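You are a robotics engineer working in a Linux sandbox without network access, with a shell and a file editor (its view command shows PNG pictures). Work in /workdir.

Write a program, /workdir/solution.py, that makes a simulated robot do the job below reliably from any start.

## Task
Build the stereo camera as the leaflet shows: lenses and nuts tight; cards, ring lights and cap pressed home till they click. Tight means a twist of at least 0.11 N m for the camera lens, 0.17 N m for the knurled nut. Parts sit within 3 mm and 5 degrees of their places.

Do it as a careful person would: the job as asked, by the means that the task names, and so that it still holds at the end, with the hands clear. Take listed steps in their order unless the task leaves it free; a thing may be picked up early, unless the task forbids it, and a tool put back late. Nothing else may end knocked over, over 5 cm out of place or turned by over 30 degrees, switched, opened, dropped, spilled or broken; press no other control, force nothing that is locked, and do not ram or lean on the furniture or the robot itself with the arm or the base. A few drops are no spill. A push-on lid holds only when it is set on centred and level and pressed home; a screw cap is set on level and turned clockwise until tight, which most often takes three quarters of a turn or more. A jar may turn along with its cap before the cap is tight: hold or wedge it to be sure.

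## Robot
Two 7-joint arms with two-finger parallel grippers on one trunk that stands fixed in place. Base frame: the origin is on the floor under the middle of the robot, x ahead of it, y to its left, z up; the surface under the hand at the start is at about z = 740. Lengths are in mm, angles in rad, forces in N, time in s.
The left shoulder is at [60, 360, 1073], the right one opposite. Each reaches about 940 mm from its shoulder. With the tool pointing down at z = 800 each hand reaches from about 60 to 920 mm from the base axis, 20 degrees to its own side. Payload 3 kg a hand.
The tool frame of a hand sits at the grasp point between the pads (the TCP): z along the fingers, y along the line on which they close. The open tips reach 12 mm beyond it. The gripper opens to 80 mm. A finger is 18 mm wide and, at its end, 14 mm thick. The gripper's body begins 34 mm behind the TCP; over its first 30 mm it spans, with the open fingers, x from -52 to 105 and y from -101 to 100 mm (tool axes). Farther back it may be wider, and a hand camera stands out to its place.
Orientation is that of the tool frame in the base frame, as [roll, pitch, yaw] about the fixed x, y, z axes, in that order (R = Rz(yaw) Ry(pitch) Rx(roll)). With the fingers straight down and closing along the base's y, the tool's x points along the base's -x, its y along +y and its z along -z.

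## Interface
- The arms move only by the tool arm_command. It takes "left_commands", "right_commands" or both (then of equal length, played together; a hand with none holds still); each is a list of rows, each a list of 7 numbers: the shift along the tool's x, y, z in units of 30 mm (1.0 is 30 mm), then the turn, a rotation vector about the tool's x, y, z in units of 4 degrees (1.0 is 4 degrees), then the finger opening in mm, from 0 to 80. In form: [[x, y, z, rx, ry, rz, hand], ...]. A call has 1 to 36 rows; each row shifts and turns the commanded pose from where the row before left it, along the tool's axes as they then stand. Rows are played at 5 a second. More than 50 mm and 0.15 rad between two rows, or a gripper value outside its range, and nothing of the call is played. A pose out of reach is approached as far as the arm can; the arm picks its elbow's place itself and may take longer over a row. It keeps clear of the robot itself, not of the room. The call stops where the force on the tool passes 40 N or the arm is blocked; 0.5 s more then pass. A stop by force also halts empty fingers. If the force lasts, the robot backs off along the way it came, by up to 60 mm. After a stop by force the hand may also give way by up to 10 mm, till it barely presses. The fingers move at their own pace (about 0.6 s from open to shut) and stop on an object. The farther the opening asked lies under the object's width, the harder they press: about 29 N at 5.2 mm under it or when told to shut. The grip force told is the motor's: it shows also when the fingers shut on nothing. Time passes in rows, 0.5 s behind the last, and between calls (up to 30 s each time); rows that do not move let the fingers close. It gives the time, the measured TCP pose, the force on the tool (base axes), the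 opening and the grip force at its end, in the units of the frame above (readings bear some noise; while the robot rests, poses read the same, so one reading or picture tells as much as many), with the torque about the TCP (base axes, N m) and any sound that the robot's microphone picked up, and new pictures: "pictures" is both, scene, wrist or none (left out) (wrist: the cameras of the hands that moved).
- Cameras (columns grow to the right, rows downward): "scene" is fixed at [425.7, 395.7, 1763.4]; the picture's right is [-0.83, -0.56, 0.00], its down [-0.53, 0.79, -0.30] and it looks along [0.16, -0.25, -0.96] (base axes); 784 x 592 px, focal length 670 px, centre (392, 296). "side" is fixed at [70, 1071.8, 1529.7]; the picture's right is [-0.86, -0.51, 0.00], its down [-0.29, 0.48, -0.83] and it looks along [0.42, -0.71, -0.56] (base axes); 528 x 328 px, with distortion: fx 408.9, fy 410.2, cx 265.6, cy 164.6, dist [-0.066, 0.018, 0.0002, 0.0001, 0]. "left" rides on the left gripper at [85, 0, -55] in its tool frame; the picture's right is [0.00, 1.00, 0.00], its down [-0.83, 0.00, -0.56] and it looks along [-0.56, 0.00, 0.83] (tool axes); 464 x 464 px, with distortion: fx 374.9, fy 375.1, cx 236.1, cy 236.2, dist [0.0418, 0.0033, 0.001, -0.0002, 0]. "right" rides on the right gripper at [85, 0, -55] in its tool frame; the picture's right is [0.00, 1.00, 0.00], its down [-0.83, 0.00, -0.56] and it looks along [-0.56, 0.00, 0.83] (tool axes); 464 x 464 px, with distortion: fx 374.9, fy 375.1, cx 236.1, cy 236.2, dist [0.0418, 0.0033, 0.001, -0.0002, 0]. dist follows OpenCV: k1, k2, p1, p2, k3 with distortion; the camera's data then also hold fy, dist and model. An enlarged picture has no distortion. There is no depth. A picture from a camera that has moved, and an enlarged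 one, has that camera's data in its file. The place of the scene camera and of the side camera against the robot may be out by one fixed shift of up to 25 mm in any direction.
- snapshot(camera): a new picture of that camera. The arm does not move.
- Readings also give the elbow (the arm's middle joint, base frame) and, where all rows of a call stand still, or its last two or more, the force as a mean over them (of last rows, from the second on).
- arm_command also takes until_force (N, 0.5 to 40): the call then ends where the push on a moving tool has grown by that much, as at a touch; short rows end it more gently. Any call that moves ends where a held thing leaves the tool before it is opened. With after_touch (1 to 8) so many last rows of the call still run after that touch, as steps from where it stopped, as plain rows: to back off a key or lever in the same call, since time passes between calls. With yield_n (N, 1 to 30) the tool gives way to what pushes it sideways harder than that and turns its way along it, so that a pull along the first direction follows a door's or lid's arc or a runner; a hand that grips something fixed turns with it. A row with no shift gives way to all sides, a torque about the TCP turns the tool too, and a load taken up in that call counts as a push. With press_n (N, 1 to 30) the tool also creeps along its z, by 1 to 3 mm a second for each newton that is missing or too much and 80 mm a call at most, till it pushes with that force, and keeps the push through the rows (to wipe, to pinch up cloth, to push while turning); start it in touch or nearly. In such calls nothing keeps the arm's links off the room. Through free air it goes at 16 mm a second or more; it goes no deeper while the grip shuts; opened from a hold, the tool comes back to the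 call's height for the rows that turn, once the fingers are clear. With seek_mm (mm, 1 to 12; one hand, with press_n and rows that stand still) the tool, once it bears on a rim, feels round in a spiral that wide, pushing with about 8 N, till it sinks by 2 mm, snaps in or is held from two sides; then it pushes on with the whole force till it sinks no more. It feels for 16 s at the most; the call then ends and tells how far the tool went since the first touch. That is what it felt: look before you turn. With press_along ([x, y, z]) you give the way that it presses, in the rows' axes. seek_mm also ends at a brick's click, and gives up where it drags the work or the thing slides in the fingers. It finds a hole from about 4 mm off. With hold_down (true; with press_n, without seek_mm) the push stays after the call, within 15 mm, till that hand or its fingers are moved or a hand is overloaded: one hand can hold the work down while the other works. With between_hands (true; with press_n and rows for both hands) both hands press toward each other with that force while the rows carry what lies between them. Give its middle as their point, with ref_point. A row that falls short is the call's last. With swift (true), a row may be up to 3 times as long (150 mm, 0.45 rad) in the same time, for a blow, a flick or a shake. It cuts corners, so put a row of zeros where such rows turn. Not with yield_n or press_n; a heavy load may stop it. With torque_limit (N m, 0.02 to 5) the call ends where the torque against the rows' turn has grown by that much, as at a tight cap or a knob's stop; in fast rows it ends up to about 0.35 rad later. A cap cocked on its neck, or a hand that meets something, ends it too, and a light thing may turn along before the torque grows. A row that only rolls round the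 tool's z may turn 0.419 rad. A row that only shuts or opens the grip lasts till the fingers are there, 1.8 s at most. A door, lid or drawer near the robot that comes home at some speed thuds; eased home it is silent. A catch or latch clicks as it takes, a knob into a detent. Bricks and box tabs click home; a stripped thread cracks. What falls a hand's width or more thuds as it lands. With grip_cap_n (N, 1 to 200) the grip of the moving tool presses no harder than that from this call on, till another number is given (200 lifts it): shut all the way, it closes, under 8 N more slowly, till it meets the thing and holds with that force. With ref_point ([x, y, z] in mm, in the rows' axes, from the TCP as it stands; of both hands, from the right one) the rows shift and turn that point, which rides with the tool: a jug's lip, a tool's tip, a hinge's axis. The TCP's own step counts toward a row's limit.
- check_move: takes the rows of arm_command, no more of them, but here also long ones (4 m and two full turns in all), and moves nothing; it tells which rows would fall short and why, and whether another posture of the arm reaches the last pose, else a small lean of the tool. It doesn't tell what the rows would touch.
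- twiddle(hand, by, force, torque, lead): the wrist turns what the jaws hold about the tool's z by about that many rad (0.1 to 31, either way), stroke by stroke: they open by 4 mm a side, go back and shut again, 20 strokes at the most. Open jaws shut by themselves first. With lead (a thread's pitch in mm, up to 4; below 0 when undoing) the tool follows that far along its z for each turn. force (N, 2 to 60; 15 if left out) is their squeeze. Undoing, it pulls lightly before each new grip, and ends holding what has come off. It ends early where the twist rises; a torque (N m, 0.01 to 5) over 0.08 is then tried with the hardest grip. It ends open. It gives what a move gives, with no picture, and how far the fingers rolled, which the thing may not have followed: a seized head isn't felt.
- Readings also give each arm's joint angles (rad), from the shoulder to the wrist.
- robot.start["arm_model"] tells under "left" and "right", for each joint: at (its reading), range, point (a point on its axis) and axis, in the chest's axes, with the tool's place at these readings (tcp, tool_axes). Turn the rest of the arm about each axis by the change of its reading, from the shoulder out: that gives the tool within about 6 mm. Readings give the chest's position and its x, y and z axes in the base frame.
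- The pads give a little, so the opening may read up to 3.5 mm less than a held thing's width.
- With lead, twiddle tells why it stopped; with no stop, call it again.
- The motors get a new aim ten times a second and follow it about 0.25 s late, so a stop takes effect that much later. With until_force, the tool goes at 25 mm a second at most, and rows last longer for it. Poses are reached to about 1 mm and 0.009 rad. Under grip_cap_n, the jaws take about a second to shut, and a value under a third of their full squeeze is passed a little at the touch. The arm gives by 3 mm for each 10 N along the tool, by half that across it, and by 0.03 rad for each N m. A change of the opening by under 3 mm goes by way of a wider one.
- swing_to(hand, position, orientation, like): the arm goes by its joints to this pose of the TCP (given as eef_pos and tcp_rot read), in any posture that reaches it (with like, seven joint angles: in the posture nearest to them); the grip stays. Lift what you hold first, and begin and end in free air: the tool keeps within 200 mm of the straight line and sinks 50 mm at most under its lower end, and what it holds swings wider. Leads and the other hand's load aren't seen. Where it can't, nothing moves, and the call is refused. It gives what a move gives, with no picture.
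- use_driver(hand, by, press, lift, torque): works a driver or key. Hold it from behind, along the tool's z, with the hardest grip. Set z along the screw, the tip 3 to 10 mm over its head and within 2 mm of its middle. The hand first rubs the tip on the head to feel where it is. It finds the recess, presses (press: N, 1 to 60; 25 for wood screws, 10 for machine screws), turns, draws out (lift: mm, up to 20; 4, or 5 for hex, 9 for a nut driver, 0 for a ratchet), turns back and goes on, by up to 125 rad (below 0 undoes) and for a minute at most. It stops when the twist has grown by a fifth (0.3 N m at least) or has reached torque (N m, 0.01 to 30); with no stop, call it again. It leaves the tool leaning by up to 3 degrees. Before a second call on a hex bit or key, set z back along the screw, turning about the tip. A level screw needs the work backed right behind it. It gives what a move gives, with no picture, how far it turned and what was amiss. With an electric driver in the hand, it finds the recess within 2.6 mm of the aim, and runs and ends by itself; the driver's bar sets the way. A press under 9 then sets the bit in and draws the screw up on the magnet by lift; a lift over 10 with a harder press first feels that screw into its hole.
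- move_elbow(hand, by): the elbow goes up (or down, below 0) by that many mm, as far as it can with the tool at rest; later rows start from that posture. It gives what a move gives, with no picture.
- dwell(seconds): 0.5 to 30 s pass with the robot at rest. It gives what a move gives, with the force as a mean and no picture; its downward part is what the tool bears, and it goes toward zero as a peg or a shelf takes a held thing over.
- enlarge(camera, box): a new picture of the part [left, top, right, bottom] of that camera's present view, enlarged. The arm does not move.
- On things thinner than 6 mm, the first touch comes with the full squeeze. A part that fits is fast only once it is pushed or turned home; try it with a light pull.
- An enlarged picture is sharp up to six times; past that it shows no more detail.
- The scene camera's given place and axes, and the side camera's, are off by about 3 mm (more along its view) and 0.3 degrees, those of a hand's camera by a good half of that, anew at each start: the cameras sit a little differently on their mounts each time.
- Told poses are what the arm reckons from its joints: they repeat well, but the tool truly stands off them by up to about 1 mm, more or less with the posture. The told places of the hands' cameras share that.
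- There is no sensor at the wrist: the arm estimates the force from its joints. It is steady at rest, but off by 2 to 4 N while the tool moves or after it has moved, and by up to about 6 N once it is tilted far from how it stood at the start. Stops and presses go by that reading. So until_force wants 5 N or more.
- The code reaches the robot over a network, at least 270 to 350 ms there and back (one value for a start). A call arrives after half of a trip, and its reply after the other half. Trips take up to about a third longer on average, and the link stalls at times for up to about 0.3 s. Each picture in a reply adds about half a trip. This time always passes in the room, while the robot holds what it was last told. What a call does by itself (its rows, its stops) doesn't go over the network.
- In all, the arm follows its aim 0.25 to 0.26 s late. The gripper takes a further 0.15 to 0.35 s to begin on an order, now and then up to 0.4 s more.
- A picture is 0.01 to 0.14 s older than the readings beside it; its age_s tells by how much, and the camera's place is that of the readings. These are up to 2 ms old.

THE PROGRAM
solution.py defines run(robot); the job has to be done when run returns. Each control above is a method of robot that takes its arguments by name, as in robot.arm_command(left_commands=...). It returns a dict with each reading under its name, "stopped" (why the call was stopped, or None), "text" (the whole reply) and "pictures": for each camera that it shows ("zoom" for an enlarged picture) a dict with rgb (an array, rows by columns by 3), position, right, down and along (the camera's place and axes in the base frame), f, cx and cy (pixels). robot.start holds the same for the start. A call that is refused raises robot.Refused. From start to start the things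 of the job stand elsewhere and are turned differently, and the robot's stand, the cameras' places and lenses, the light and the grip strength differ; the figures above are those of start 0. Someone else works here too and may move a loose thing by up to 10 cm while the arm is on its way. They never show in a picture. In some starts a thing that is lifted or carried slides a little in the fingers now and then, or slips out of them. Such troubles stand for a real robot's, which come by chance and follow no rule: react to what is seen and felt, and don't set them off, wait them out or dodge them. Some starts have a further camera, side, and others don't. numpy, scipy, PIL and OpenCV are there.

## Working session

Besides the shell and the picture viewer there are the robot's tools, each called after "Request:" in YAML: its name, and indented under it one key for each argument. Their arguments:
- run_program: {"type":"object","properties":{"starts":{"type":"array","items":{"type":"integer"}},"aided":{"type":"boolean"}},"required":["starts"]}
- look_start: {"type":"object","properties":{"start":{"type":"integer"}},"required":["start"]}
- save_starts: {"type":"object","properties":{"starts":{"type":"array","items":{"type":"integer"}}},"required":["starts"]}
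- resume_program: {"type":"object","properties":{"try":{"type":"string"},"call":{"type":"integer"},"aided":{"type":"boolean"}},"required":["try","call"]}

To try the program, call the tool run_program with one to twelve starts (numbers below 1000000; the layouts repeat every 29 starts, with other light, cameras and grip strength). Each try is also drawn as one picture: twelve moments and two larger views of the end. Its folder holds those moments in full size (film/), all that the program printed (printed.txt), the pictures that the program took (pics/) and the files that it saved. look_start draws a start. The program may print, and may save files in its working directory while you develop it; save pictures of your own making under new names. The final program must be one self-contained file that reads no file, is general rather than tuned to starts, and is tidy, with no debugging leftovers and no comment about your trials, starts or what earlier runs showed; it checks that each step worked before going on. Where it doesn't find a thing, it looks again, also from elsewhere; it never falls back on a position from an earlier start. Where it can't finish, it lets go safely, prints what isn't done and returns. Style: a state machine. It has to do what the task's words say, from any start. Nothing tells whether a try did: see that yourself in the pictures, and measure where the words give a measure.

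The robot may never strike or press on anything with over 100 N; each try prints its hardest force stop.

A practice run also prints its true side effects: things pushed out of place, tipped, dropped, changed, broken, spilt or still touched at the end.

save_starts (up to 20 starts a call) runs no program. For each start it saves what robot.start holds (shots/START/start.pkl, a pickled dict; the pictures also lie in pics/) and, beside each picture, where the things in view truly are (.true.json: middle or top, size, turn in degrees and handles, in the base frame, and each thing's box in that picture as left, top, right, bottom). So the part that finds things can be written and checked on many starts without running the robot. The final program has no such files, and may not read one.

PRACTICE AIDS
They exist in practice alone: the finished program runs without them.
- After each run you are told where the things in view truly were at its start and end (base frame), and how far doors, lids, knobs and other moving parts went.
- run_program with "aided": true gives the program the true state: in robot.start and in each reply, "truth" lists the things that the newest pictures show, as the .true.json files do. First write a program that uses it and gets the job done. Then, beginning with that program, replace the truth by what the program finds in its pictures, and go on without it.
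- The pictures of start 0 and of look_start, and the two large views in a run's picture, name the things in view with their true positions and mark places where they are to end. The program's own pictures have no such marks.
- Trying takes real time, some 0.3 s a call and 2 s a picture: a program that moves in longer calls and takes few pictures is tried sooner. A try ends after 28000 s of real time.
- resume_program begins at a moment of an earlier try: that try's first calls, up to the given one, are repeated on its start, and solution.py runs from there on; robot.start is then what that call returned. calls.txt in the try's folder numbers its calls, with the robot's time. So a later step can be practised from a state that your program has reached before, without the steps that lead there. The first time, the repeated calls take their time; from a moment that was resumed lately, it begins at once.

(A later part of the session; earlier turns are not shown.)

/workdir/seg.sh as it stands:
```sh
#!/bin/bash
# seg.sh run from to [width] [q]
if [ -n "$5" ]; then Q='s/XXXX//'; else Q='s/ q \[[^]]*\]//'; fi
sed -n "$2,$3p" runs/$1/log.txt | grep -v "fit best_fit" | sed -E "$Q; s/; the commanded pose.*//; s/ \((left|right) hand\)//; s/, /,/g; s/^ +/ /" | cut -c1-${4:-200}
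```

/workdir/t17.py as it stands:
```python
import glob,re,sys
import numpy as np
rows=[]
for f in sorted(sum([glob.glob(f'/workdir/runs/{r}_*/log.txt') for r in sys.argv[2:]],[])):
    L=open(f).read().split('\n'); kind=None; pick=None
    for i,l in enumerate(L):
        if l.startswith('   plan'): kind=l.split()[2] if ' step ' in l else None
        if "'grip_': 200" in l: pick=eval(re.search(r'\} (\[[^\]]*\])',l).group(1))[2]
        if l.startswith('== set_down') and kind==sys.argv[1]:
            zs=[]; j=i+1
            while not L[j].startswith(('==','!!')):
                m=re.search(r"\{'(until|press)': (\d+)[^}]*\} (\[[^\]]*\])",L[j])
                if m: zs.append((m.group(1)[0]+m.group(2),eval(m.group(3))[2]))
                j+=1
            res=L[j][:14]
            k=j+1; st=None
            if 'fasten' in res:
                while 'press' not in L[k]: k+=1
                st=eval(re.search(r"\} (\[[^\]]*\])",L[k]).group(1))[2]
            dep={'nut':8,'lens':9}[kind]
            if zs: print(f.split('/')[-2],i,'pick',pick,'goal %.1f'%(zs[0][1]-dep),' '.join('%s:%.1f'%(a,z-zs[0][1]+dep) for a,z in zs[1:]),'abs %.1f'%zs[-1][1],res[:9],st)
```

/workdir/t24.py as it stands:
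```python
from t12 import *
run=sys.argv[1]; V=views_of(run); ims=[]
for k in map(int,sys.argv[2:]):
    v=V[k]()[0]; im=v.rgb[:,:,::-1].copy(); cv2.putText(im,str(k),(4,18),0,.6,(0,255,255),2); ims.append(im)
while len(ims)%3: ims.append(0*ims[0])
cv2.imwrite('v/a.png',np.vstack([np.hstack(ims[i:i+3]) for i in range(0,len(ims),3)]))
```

View /workdir/v/a.png

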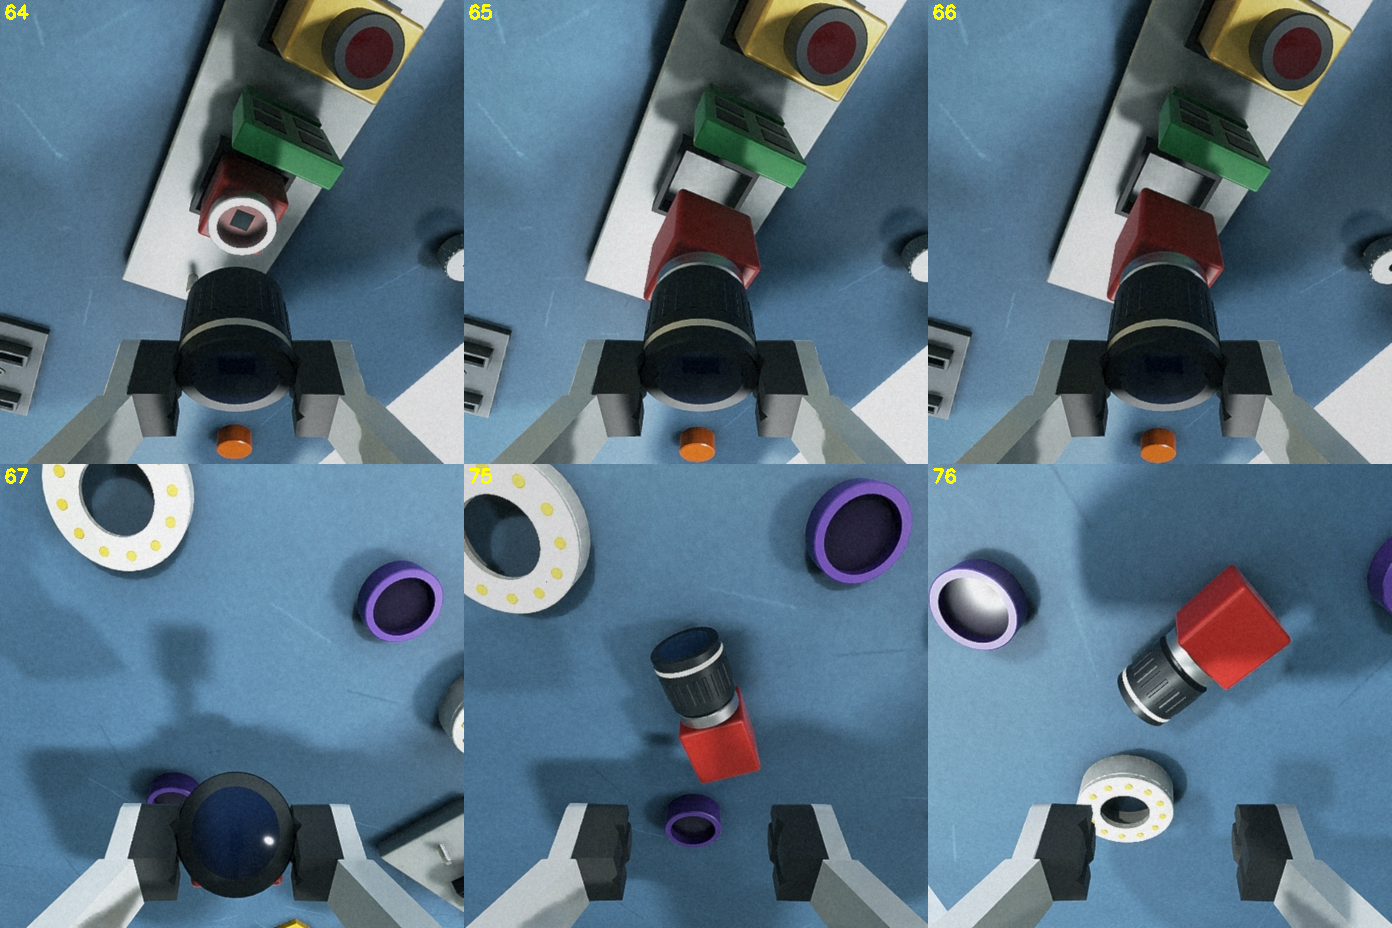

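```bash
cd /workdir && export OMP_NUM_THREADS=1; sed -n 424,432p runs/036_start107/log.txt | cut -c1-200; sed -n 447,458p runs/036_start107/log.txt | cut -c1-200;  python t17.py lens 036 035 031 030 028 | awk '{print}' | sort -k8 | awk '{print $1,$2,$4,$6,$7,$8,$9,$10,$11,$12,$13,$14}' | sort -t: -k2 -n | awk 'NR%6==0 || NR<4 || NF>9' | tail -50
```

```text
   . 226 419.2 r 22  [681.9, 75.8, 865.2] F [0.5, -0.6, -1.6] Tz 0.0 w 28.9 12.5 q [0.5, 0.9, 0.2, 1.2, -0.2, 1.0, -1.3] 
   look 64 [681.9, 75.8, 865.2, 114.51, -0.17, -0.09]
      fit best_fit lens 1 score 0.55 n 138 moved [1.16, -1.83, -0.63] [0.13, 0.06, 0.0] at [683.06, 74.08, 832.17] -5.5 
      fit best_fit lens 1 score 0.55 n 138 moved [1.13, -1.63, -0.44] [1.28, 0.59, -0.0] at [683.04, 74.28, 832.36] -5.5 
      fit best_fit lens 1 score 0.64 n 139 moved [0.24, 0.46, 0.61] [-2.42, -1.12, 0.0] at [682.14, 76.37, 827.41] -5.5 
      fit best_fit lens 1 score 0.66 n 139 moved [0.04, 0.88, 0.16] [-2.49, -1.15, -0.0] at [681.94, 76.79, 826.96] -5.5 
      fit best_fit lens 1 score 0.22 n 153 moved [-0.06, -0.08, 0.54] [-0.95, -0.44, -0.0] at [681.84, 75.83, 818.34] -5.5 
      fit best_fit lens 1 score 0.63 n 142 moved [-0.43, 1.9, 7.2] [-3.73, -1.73, -0.0] at [681.48, 77.81, 825.0] -5.4 
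      fit best_fit base 6 score 0.64 n 527 moved [-0.79, -0.41, 0.0] [0.0, 0.0, -0.14] at [679.69, 0.87, 740.0] -90.3 
   . 235 440.6 r 7  [680.2, 76.8, 863.9] F [0.9, 0.4, -1.1] Tz 0.01 w 28.9 29.8 q [0.5, 0.9, 0.2, 1.2, -0.2, 1.0, -1.3] 
   look 65 [680.2, 76.8, 863.9, 114.51, 0.17, -0.21]
      fit best_fit lens 1 score 0.60 n 139 moved [0.05, 0.31, 0.02] [-0.02, -0.01, -0.0] at [681.55, 75.24, 830.91] -5.5 
      fit best_fit lens 1 score 0.60 n 139 moved [0.04, 0.32, -0.1] [-0.24, -0.11, 0.0] at [681.55, 75.25, 830.78] -5.5 
      fit best_fit lens 1 score 0.60 n 138 moved [0.01, 0.49, 3.07] [-3.87, -1.79, 0.0] at [681.52, 75.42, 827.95] -5.4 
      fit best_fit lens 1 score 0.66 n 138 moved [-0.41, 1.42, 2.23] [-3.78, -1.75, 0.0] at [681.09, 76.35, 827.12] -5.4 
      fit best_fit lens 1 score 0.37 n 168 moved [0.18, 0.1, -4.29] [2.17, 1.0, 0.0] at [681.68, 75.03, 811.59] -5.5 
      fit best_fit lens 1 score 0.35 n 164 moved [-0.54, 1.58, -2.18] [6.87, 3.17, -0.0] at [680.96, 76.51, 813.71] -5.3 
      fit best_fit lens 1 score 0.36 n 139 moved [0.16, -0.1, 0.67] [-1.85, -0.85, -0.0] at [677.33, 84.19, 832.47] -4.6 
      fit best_fit lens 1 score 0.53 n 138 moved [1.64, -3.12, -0.29] [-6.51, -3.01, -0.0] at [680.97, 76.53, 830.65] -5.5 
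      fit best_fit lens 1 score 0.52 n 137 moved [-0.4, 1.72, -1.6] [1.79, 0.83, -0.0] at [683.26, 71.98, 830.05] -5.3 
      fit best_fit lens 1 score 0.44 n 137 moved [-0.15, 0.62, -1.1] [4.16, 1.92, 0.0] at [685.59, 66.39, 832.1] -4.8 
031_start236 250 772.8 820.0 u6:0.7 abs 820.7 == fasten 820.3  
031_start236 295 772.0 818.9 u6:0.7 abs 819.6 == fasten 819.5  
031_start242 428 772.8 819.7 u6:0.7 abs 820.4 == fasten 820.2  
031_start248 328 771.9 818.7 u6:0.7 abs 819.4 == fasten 819.0  
031_start251 247 772.1 819.0 u6:0.7 abs 819.7 == fasten 819.1  
035_start52 344 772.6 819.5 u6:0.7 abs 820.2 == fasten 819.8  
035_start55 364 772.3 819.2 u6:0.7 abs 819.9 == fasten 819.7  
035_start56 422 772.1 819.1 u6:0.7 abs 819.8 == fasten 819.3  
035_start78 372 773.2 820.0 u6:0.7 abs 820.7 == fasten 820.5  
028_start174 365 772.2 818.8 u6:0.8 abs 819.6 == fasten 819.7  
028_start178 247 772.4 819.1 u6:0.8 abs 819.9 == fasten 819.9  
030_start180 275 772.3 819.3 u6:0.8 abs 820.1 == fasten 819.8  
030_start187 424 772.5 819.5 u6:0.8 abs 820.3 == fasten 819.9  
030_start212 276 772.2 818.9 u6:0.8 abs 819.7 == fasten 819.5  
031_start240 291 771.9 818.4 u6:0.8 abs 819.2 == fasten 819.3  
035_start265 364 772.1 818.9 u6:0.8 abs 819.7 == fasten 819.7  
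035_start49 292 773.0 819.7 u6:0.8 abs 820.5 == fasten 820.4  
036_start116 253 772.3 819.2 u6:0.8 abs 820.0 == fasten 819.7  
036_start117 249 772.3 819.0 u6:0.8 abs 819.8 == fasten 819.5  
030_start210 356 772.6 819.3 u6:0.9 abs 820.2 == fasten 820.0  
031_start235 337 773.2 819.9 u6:0.9 abs 820.8 == fasten 820.6  
031_start235 382 772.6 819.3 u6:0.9 abs 820.2 == fasten 819.9  
031_start242 472 772.0 819.2 u6:0.9 abs 820.1 == fasten 819.7  
035_start52 300 772.6 819.4 u6:0.9 abs 820.3 == fasten 820.2  
036_start118 250 772.1 818.9 u6:0.9 abs 819.8 == fasten 819.4  
028_start191 325 772.3 818.4 u6:1.0 abs 819.4 == fasten 819.7  
030_start186 320 773.1 819.6 u6:1.0 abs 820.6 == fasten 820.3  
031_start233 317 772.3 818.7 u6:1.0 abs 819.7 == fasten 819.7  
031_start238 318 771.8 818.2 u6:1.0 abs 819.2 == fasten 818.9  
036_start111 287 772.0 818.8 u6:1.0 abs 819.8 == fasten 819.4  
028_start175 314 771.8 818.6 u6:1.1 abs 819.7 == fasten 819.5  
028_start192 274 772.7 819.5 u6:1.1 abs 820.6 == fasten 819.7  
035_start54 386 772.5 819.2 u6:1.1 abs 820.3 == fasten 819.7  
036_start114 511 773.0 819.5 u6:1.1 abs 820.6 == fasten 820.1  
028_start185 275 773.4 819.9 u6:1.2 abs 821.1 == fasten 820.4  
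036_start113 276 771.9 818.6 u6:1.2 abs 819.8 == fasten 819.2  
028_start177 382 772.5 818.4 u6:1.3 abs 819.7 == fasten 819.2  
031_start232 248 772.3 818.6 u6:1.3 abs 819.9 == fasten 819.7  
035_start276 283 772.4 818.7 u6:1.3 abs 820.0 == fasten 819.6  
028_start178 292 771.7 818.0 u6:1.5 abs 819.5 == fasten 819.2  
035_start57 450 772.5 819.4 u6:1.5 abs 820.9 == fasten 819.6  
036_start110 362 771.2 817.7 u6:1.5 abs 819.2 == fasten 818.9  
035_start55 408 772.4 818.7 u6:1.6 abs 820.3 == fasten 820.1  
028_start176 296 772.7 820.2 u6:2.0 u12:1.9 p3:-0.1 abs 820.1 == fasten 819.5
031_start246 295 772.6 820.6 u6:2.2 u12:-0.1 abs 820.5 == fasten 820.3 
028_start184 419 771.9 819.4 u6:2.5 u12:-0.2 abs 819.2 == fasten 818.8 
036_start107 435 772.4 820.4 u6:2.8 u12:2.7 p3:2.6 abs 823.0 !! set_do None
036_start109 312 771.8 818.6 u6:2.9 u12:0.6 abs 819.2 == fasten 819.0 
036_start107 489 772.4 819.7 u6:3.2 u12:3.0 p3:2.8 abs 822.5 !! set_do None
036_start107 462 772.4 823.7 u6:8.7 u12:8.8 p3:-0.8 abs 822.9 !! set_do None
```

```bash
cd /workdir && export OMP_NUM_THREADS=1; python t17.py nut 036 035 031 030 028 | grep -v start55 | awk 'NF>12'; grep -c "does not go in" runs/03[0156]_*/log.txt runs/028_*/log.txt | grep -v ":0"; grep -h "does not go in" runs/03[0156]_*/log.txt runs/028_*/log.txt runs/032*/printed.txt | sort | uniq -c; n=$(grep -n "does not go in" runs/036_start115/log.txt | cut -d: -f1); ./seg.sh 036_start115 $((n-22)) $((n+12)) 190;  grep -n -E "^(!!|end|   (plan|identify|likeliest))" runs/036_start115/log.txt | cut -c1-200 | tail -22
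```

```text
028_start178 397 pick 757.1 goal 778.9 u6:2.8 u12:0.7 abs 779.6 == fasten 779.5
028_start180 490 pick 757.3 goal 778.6 u6:1.4 u12:1.4 p3:1.3 abs 779.9 !! set_do None
028_start180 515 pick 757.3 goal 777.8 u6:2.5 u12:2.4 p3:2.4 abs 780.2 !! set_do None
028_start186 466 pick 756.6 goal 778.7 u6:2.4 u12:0.8 abs 779.5 == fasten 779.4
028_start187 519 pick 757.0 goal 779.3 u6:2.4 u12:2.4 p3:1.2 abs 780.5 !! set_do None
028_start187 547 pick 757.0 goal 778.6 u6:2.5 u12:2.4 p3:2.3 abs 780.9 !! set_do None
028_start187 575 pick 757.0 goal 778.6 u6:4.3 u12:4.3 p3:2.5 abs 781.1 !! set_do None
030_start211 448 pick 757.1 goal 780.0 u6:1.9 u12:1.5 p3:-0.4 abs 779.6 == fasten 779.4
030_start222 512 pick 757.6 goal 780.0 u6:2.5 u12:0.6 abs 780.6 == fasten 780.3
031_start232 490 pick 757.7 goal 781.5 u6:0.9 u12:0.8 p3:-0.3 abs 781.2 == fasten 780.9
031_start238 490 pick 757.4 goal 781.5 u6:0.4 u12:-1.4 abs 780.1 == fasten 779.9
031_start242 617 pick 756.8 goal 779.5 u6:2.2 u12:2.2 p3:0.2 abs 779.7 == fasten 779.5
031_start246 403 pick 757.6 goal 781.5 u6:0.6 u12:0.8 p3:-1.3 abs 780.2 == fasten 780.0
031_start251 489 pick 757.5 goal 780.4 u6:2.4 u12:-0.1 abs 780.3 == fasten 780.1
035_start265 503 pick 756.2 goal 779.0 u6:2.4 u12:0.1 abs 779.1 == fasten 778.8
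035_start51 564 pick 756.2 goal 778.5 u6:2.5 u12:2.6 p3:0.6 abs 779.1 == fasten 779.0
036_start115 450 pick 756.8 goal 779.7 u6:2.1 u12:1.7 p3:1.6 abs 781.3 !! set_do None
036_start118 401 pick 757.1 goal 779.7 u6:2.0 u12:2.0 p3:0.1 abs 779.8 !! set_do None
036_start118 478 pick 757.4 goal 780.7 u6:1.4 u12:1.4 p3:-0.8 abs 779.9 == fasten 779.7
runs/035_start55/log.txt:17
runs/036_start107/log.txt:15
runs/036_start115/log.txt:1
runs/028_start180/log.txt:2
runs/028_start184/log.txt:1
runs/028_start187/log.txt:3
      1 !! set_down Setback the hood does not go in 
     15 !! set_down Setback the lens does not go in 
     23 !! set_down Setback the nut does not go in 
      1 Setback: the hood does not go in
 . 205 530.7 l 5 {'until': 10} [778.8,382.8,757.0] F [-1.2,2.6,0.0] Tz -0.1 w 37.0 0.2 
 . 206 532.0 l 2 {'grip_': 200} [778.7,382.7,756.8] F [-1.2,2.6,-0.1] Tz -0.13 w 24.3 20.0 
== carry 532.0 8
 . 207 535.5 l 13  [653.2,247.1,867.1] F [-2.5,2.2,-2.5] Tz 0.08 w 24.3 19.1 
 look 55 [653.2,247.1,867.1,-56.16,-25.9,-0.19]
 fit locate_assembly base 9 score 0.86 n 395 moved [0.05,-0.06,-0.12] [0.0,0.0,0.01] at [644.27,106.19,739.88] -93.8 
 fit locate_stud stud 1 score 0.92 n 25 moved [-0.14,1.16,0.0] [0.0,0.0,0.0] at [653.33,247.05,756.88] -93.8 
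== set_down 535.5 8
 . 209 538.7 l 4  [652.9,247.3,806.1] F [-2.8,0.1,-1.2] Tz 0.08 w 24.2 19.0 
 . 210 539.9 l 1  [652.8,247.5,805.9] F [-2.8,0.1,-1.3] Tz 0.08 w 23.8 33.9 
 . 211 541.4 l 4 {'until': 9} [652.8,247.6,787.7] F [-3.9,1.3,-2.4] Tz 0.14 w 23.8 34.0 
 . 212 543.6 l 8 {'until': 6} [653.0,246.8,781.8] F [-2.3,2.4,0.6] Tz 0.02 w 23.8 34.0 ["stopped in row 7: force
 . 213 545.0 l 5 {'until': 12} [653.0,246.9,781.4] F [-2.3,1.9,0.9] Tz 0.06 w 23.7 32.9 ["stopped in row 3: force
 . 214 552.4 l 33 {'press': 3} [653.2,247.1,781.3] F [-1.9,2.1,3.0] Tz 0.0 w 23.7 33.4 
!! set_down Setback the nut does not go in 
== recover 552.4 8
== carry 552.4 8
 . 215 554.9 l 8  [654.0,246.5,862.6] F [-2.8,1.8,-0.3] Tz 0.01 w 23.7 33.3 
 look 56 [654.0,246.5,862.6,-56.16,-26.13,0.29]
223:   plan left cube step 29.7 [532.53, 390.03, 765.0, -20.15, 0.0, 0.0] -> [648.8, 181.46, 777.31, -94.11, 0.0, 0.0] cost 0.18 cpu 0.25
261:   plan left cube step 29.7 [647.87, 327.85, 765.0, -25.14, 0.0, 0.0] -> [638.13, 32.69, 777.03, -94.09, 0.0, 0.0] cost 2.14 cpu 0.26
300:   plan left lens step 29.2 [544.11, 74.31, 772.5, -135.0, 0.0, 0.0] -> [649.29, 181.68, 817.57, -24.15, 0.0, 0.0] cost 0.34 cpu 0.34
344:   plan right lens step 29.2 [639.38, -131.52, 772.5, 60.0, 0.0, 0.0] -> [638.56, 32.37, 817.24, 125.93, 0.0, 0.0] cost 0.18 cpu 0.16
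389:   plan right hood step 53.8 [786.29, -69.62, 805.0, 91.0, 0.0, 0.0] -> [644.34, 106.83, 817.08, 85.86, 0.0, 0.0] cost 1.17 cpu 0.13
427:   plan left nut step 24.2 [778.47, 384.09, 757.23, -10.0, -26.0, 0.0] -> [654.04, 246.48, 774.89, -56.03, -26.0, 0.0] cost 8.42 cpu 0.22
458:!! set_down Setback the nut does not go in 
518:   plan right nut step 24.2 [527.7, 207.73, 757.23, 40.0, -26.0, 0.0] -> [633.87, -33.1, 773.95, 124.21, -26.0, 0.0] cost 8.54 cpu 0.14
533:!! carry Setback the nut has left the fingers 
567:   identify nut sure 0.37 [1074.92, 247.75, 752.13] lean 0 guess [1077.82, 248.37, 748.0] 
568:!! examine Setback the nut is not where it was thought to be 
588:   likeliest nut 6 merit 0.49 [496.0, 168.0, 748.0] 
601:   identify nut sure 0.58 [496.75, 172.37, 752.17] lean 90 guess [496.0, 168.0, 748.0] 
603:   plan left nut tumble 24.2 [491.1, 167.03, 756.05, -136.62, 51.0, 0.0] -> [500.0, 184.0, 757.39, -106.62, -30.0, 0.0] cost 27.22 cpu 0.27
628:   identify nut sure 0.75 [498.73, 182.44, 748.1] lean 0 guess [499.25, 181.5, 748.1] 
630:   plan right nut step 24.2 [498.73, 182.44, 757.33, 65.35, -26.0, 0.0] -> [633.09, -32.59, 773.95, 123.82, -26.0, 0.0] cost 8.31 cpu 0.17
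720:   plan left filter step 33.1 [545.17, 11.78, 759.88, 0.0, -10.0, 0.0] -> [651.6, 181.67, 849.63, -49.88, -10.0, 0.0] cost 0.92 cpu 0.18
757:   plan right filter step 33.1 [644.04, -404.33, 758.5, 45.0, 0.0, 0.0] -> [638.95, 32.61, 848.35, 85.33, 0.0, 0.0] cost 0.04 cpu 0.06
796:   plan right ring light step 53.4 [597.42, -237.2, 756.88, 45.0, -10.0, 0.0] -> [651.93, 175.41, 847.21, 54.84, -10.0, 0.0] cost 0.87 cpu 0.11
835:   plan right ring light step 53.4 [700.72, -273.56, 755.5, 60.0, 0.0, 0.0] -> [638.07, 25.1, 845.45, 84.91, 0.0, 0.0] cost 0.05 cpu 0.06
874:   plan right cap step 29.0 [500.39, -346.99, 755.0, 45.0, 0.0, 0.0] -> [644.86, 100.7, 845.5, 84.95, 0.0, 0.0] cost 0.01 cpu 0.08
916:end 1179.2 15
```

```bash
cd /workdir && export OMP_NUM_THREADS=1; ./seg.sh 036_start115 459 495 190; echo; ./seg.sh 036_start118 384 440 230;  python t24.py 036_start115 55 56 ; cp v/a.png v/b.png; python t24.py 036_start118 $(sed -n 384,440p runs/036_start118/log.txt | grep look | awk '{print $2}' | head -3); python -c "
import cv2,numpy as np; cv2.imwrite('v/a.png',np.vstack([cv2.imread('v/b.png'),cv2.imread('v/a.png')]))"
```

```text
== recover 552.4 8
== carry 552.4 8
 . 215 554.9 l 8  [654.0,246.5,862.6] F [-2.8,1.8,-0.3] Tz 0.01 w 23.7 33.3 
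 look 56 [654.0,246.5,862.6,-56.16,-26.13,0.29]
 fit locate_assembly base 9 score 0.86 n 329 moved [0.09,-0.08,-0.17] [0.0,0.0,0.01] at [644.07,105.52,739.83] -93.4 
 fit locate_stud stud 1 score 1.00 n 25 moved [-0.11,1.06,0.0] [0.0,0.0,0.0] at [652.2,246.34,756.83] -93.4 
== set_down 554.9 8
 . 217 558.1 l 4  [652.9,245.9,805.3] F [-2.1,0.3,-1.4] Tz -0.1 w 23.7 33.3 
 . 218 559.1 l 1  [652.9,246.2,805.5] F [-1.6,1.5,-0.8] Tz -0.15 w 23.7 33.5 
 . 219 560.8 l 4 {'until': 9} [652.9,245.6,787.6] F [-2.0,0.8,1.8] Tz -0.03 w 23.7 33.2 
 . 220 562.9 l 8 {'until': 6} [652.9,246.1,781.0] F [-0.1,0.9,0.3] Tz -0.08 w 23.7 32.8 ["stopped in row 6: force
== fasten 562.9 8
== start_thread 562.9 8
 . 221 566.1 l 12 {'press': 4} [652.3,246.2,781.2] F [-3.0,3.6,4.6] Tz 0.14 w 23.7 32.5 
 . 222 568.1 l 2  [653.1,246.9,778.1] F [-0.7,1.7,-1.2] Tz 0.05 w 32.6 0.0 
== ratchet 568.1 8
 . 223 577.3 l 33  [652.4,247.1,779.0] F [-1.9,0.7,3.8] Tz 0.12 w 24.3 19.9 
 . 224 587.1 l 33  [651.9,247.1,777.9] F [-3.0,2.1,0.0] Tz 0.0 w 23.8 17.0 
 . 225 596.4 l 33  [652.5,247.3,778.8] F [-3.5,1.7,0.6] Tz 0.07 w 24.3 19.3 
 . 226 605.6 l 33  [652.5,247.5,778.6] F [-2.9,3.2,-0.3] Tz 0.12 w 23.8 17.2 
 . 227 615.5 l 33  [652.4,247.2,778.4] F [-2.8,0.7,-0.8] Tz 0.11 w 24.2 20.4 
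 . 228 625.1 l 33  [651.8,246.8,777.8] F [-4.3,2.0,-0.6] Tz 0.15 w 23.8 16.9 
 . 229 634.3 l 33  [652.2,247.6,779.4] F [-4.3,4.1,2.0] Tz 0.03 w 24.3 20.6 
 . 230 644.7 l 33  [652.2,247.5,779.2] F [-3.3,1.6,-0.7] Tz 0.17 w 23.8 16.5 
 . 231 654.5 l 33  [652.2,247.6,779.2] F [-5.6,3.2,-0.3] Tz -0.01 w 24.2 20.6 

 fit approach nut 1 score 0.92 n 72 moved [-0.44,-0.21,0.0] [0.0,0.0,0.0] at [838.11,402.16,740.0] 0.0 
== grasp 476.7 8
 . 173 479.3 l 4  [839.1,401.8,775.9] F [-0.8,-2.7,-1.6] Tz 0.24 w 37.0 0.0 
 . 174 481.1 l 5 {'until': 10} [838.7,402.0,757.1] F [-1.7,-1.9,-0.6] Tz 0.48 w 37.0 0.1 
 . 175 482.7 l 2 {'grip_': 200} [838.7,402.0,757.1] F [-1.7,-1.8,-0.8] Tz 0.48 w 24.1 9.0 
== carry 482.7 8
 . 176 486.3 l 14  [701.9,228.5,866.6] F [-1.4,-1.9,-1.3] Tz 0.23 w 24.1 8.5 
 look 40 [701.9,228.5,866.6,-51.33,-25.9,-0.03]
 fit locate_assembly base 9 score 0.85 n 411 moved [0.05,-0.06,-0.12] [0.0,0.0,0.0] at [704.49,87.29,739.88] -89.0 
 fit locate_stud stud 1 score 1.00 n 25 moved [-0.46,1.17,0.0] [0.0,0.0,0.0] at [701.48,228.43,756.88] -89.0 
== set_down 486.3 8
 . 178 489.6 l 4  [702.5,228.7,806.4] F [-1.6,-2.8,0.0] Tz 0.35 w 24.1 8.5 
 . 179 491.0 l 1  [701.8,229.1,806.1] F [-1.6,-3.0,-0.8] Tz 0.33 w 23.7 27.5 
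 . 180 492.6 l 4 {'until': 9} [701.4,228.4,787.7] F [-2.0,-2.7,0.6] Tz 0.18 w 23.7 27.0 
 . 181 495.0 l 8 {'until': 6} [701.3,228.9,781.7] F [-2.1,-3.2,1.2] Tz 0.28 w 23.7 27.8 ["stopped in row 8: force
 . 182 496.9 l 5 {'until': 12} [701.4,228.9,781.7] F [-1.6,-2.0,1.1] Tz 0.15 w 23.7 27.2 ["stopped in row 5: force
 . 183 500.8 l 33 {'press': 3} [701.3,227.0,779.8] F [-2.6,-1.2,-6.6] Tz 0.38 w 23.7 27.3 ['stops so far: 1,the hardest at 40 N','stopped in row 16: the force on the tool passed its limit at 40 N (the readings are from after the s
!! set_down Setback the left arm was stopped in row 16: the force on the tool passed its limit at 40 N (the readings are from after the stop) 
== recover 500.8 8
 STALE
== carry 500.8 8
 . 184 505.0 l 17  [838.8,401.2,851.5] F [-2.4,-2.8,-1.3] Tz 0.29 w 23.7 26.9 ['stops so far: 1,the hardest at 40 N']
 look 41 [838.8,401.2,851.5,-20.28,-26.01,0.18]
 STALE
== set_down 505.0 8
 . 186 507.4 l 4  [838.7,401.1,782.8] F [-1.4,-1.7,0.0] Tz 0.24 w 23.7 27.6 ['stops so far: 1,the hardest at 40 N']
 . 187 509.0 l 4 {'until': 9} [838.4,401.2,763.2] F [-2.0,-3.1,-0.6] Tz 0.27 w 23.7 27.8 ['stops so far: 1,the hardest at 40 N']
 . 188 511.5 l 7 {'until': 6} [837.7,401.8,756.7] F [-3.0,-3.1,-1.4] Tz 0.41 w 23.7 27.1 ['stops so far: 1,the hardest at 40 N',"stopped in row 7: force
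 STALE
== put_down 511.5 8
 . 189 514.7 l 10  [836.8,401.8,846.6] F [-3.2,-3.2,-0.2] Tz 0.35 w 32.6 0.0 ['stops so far: 1,the hardest at 40 N']
 STALE
== choose 514.7 8
 STALE
== survey 514.7 8
 . 190 516.7 l 5  [619.3,478.6,1150.0] F [-0.1,-0.2,0.5] Tz -0.12 w 32.6 0.2 ['stops so far: 1,the hardest at 40 N']
 look 42 [619.3,478.6,1150.0,0.1,19.88,0.3]
 . 192 519.0 l 5  [739.6,299.1,1099.4] F [-1.2,-1.2,-0.8] Tz -0.1 w 32.6 0.0 ['stops so far: 1,the hardest at 40 N']
 look 43 [739.6,299.1,1099.4,-0.09,0.23,-0.03]
```

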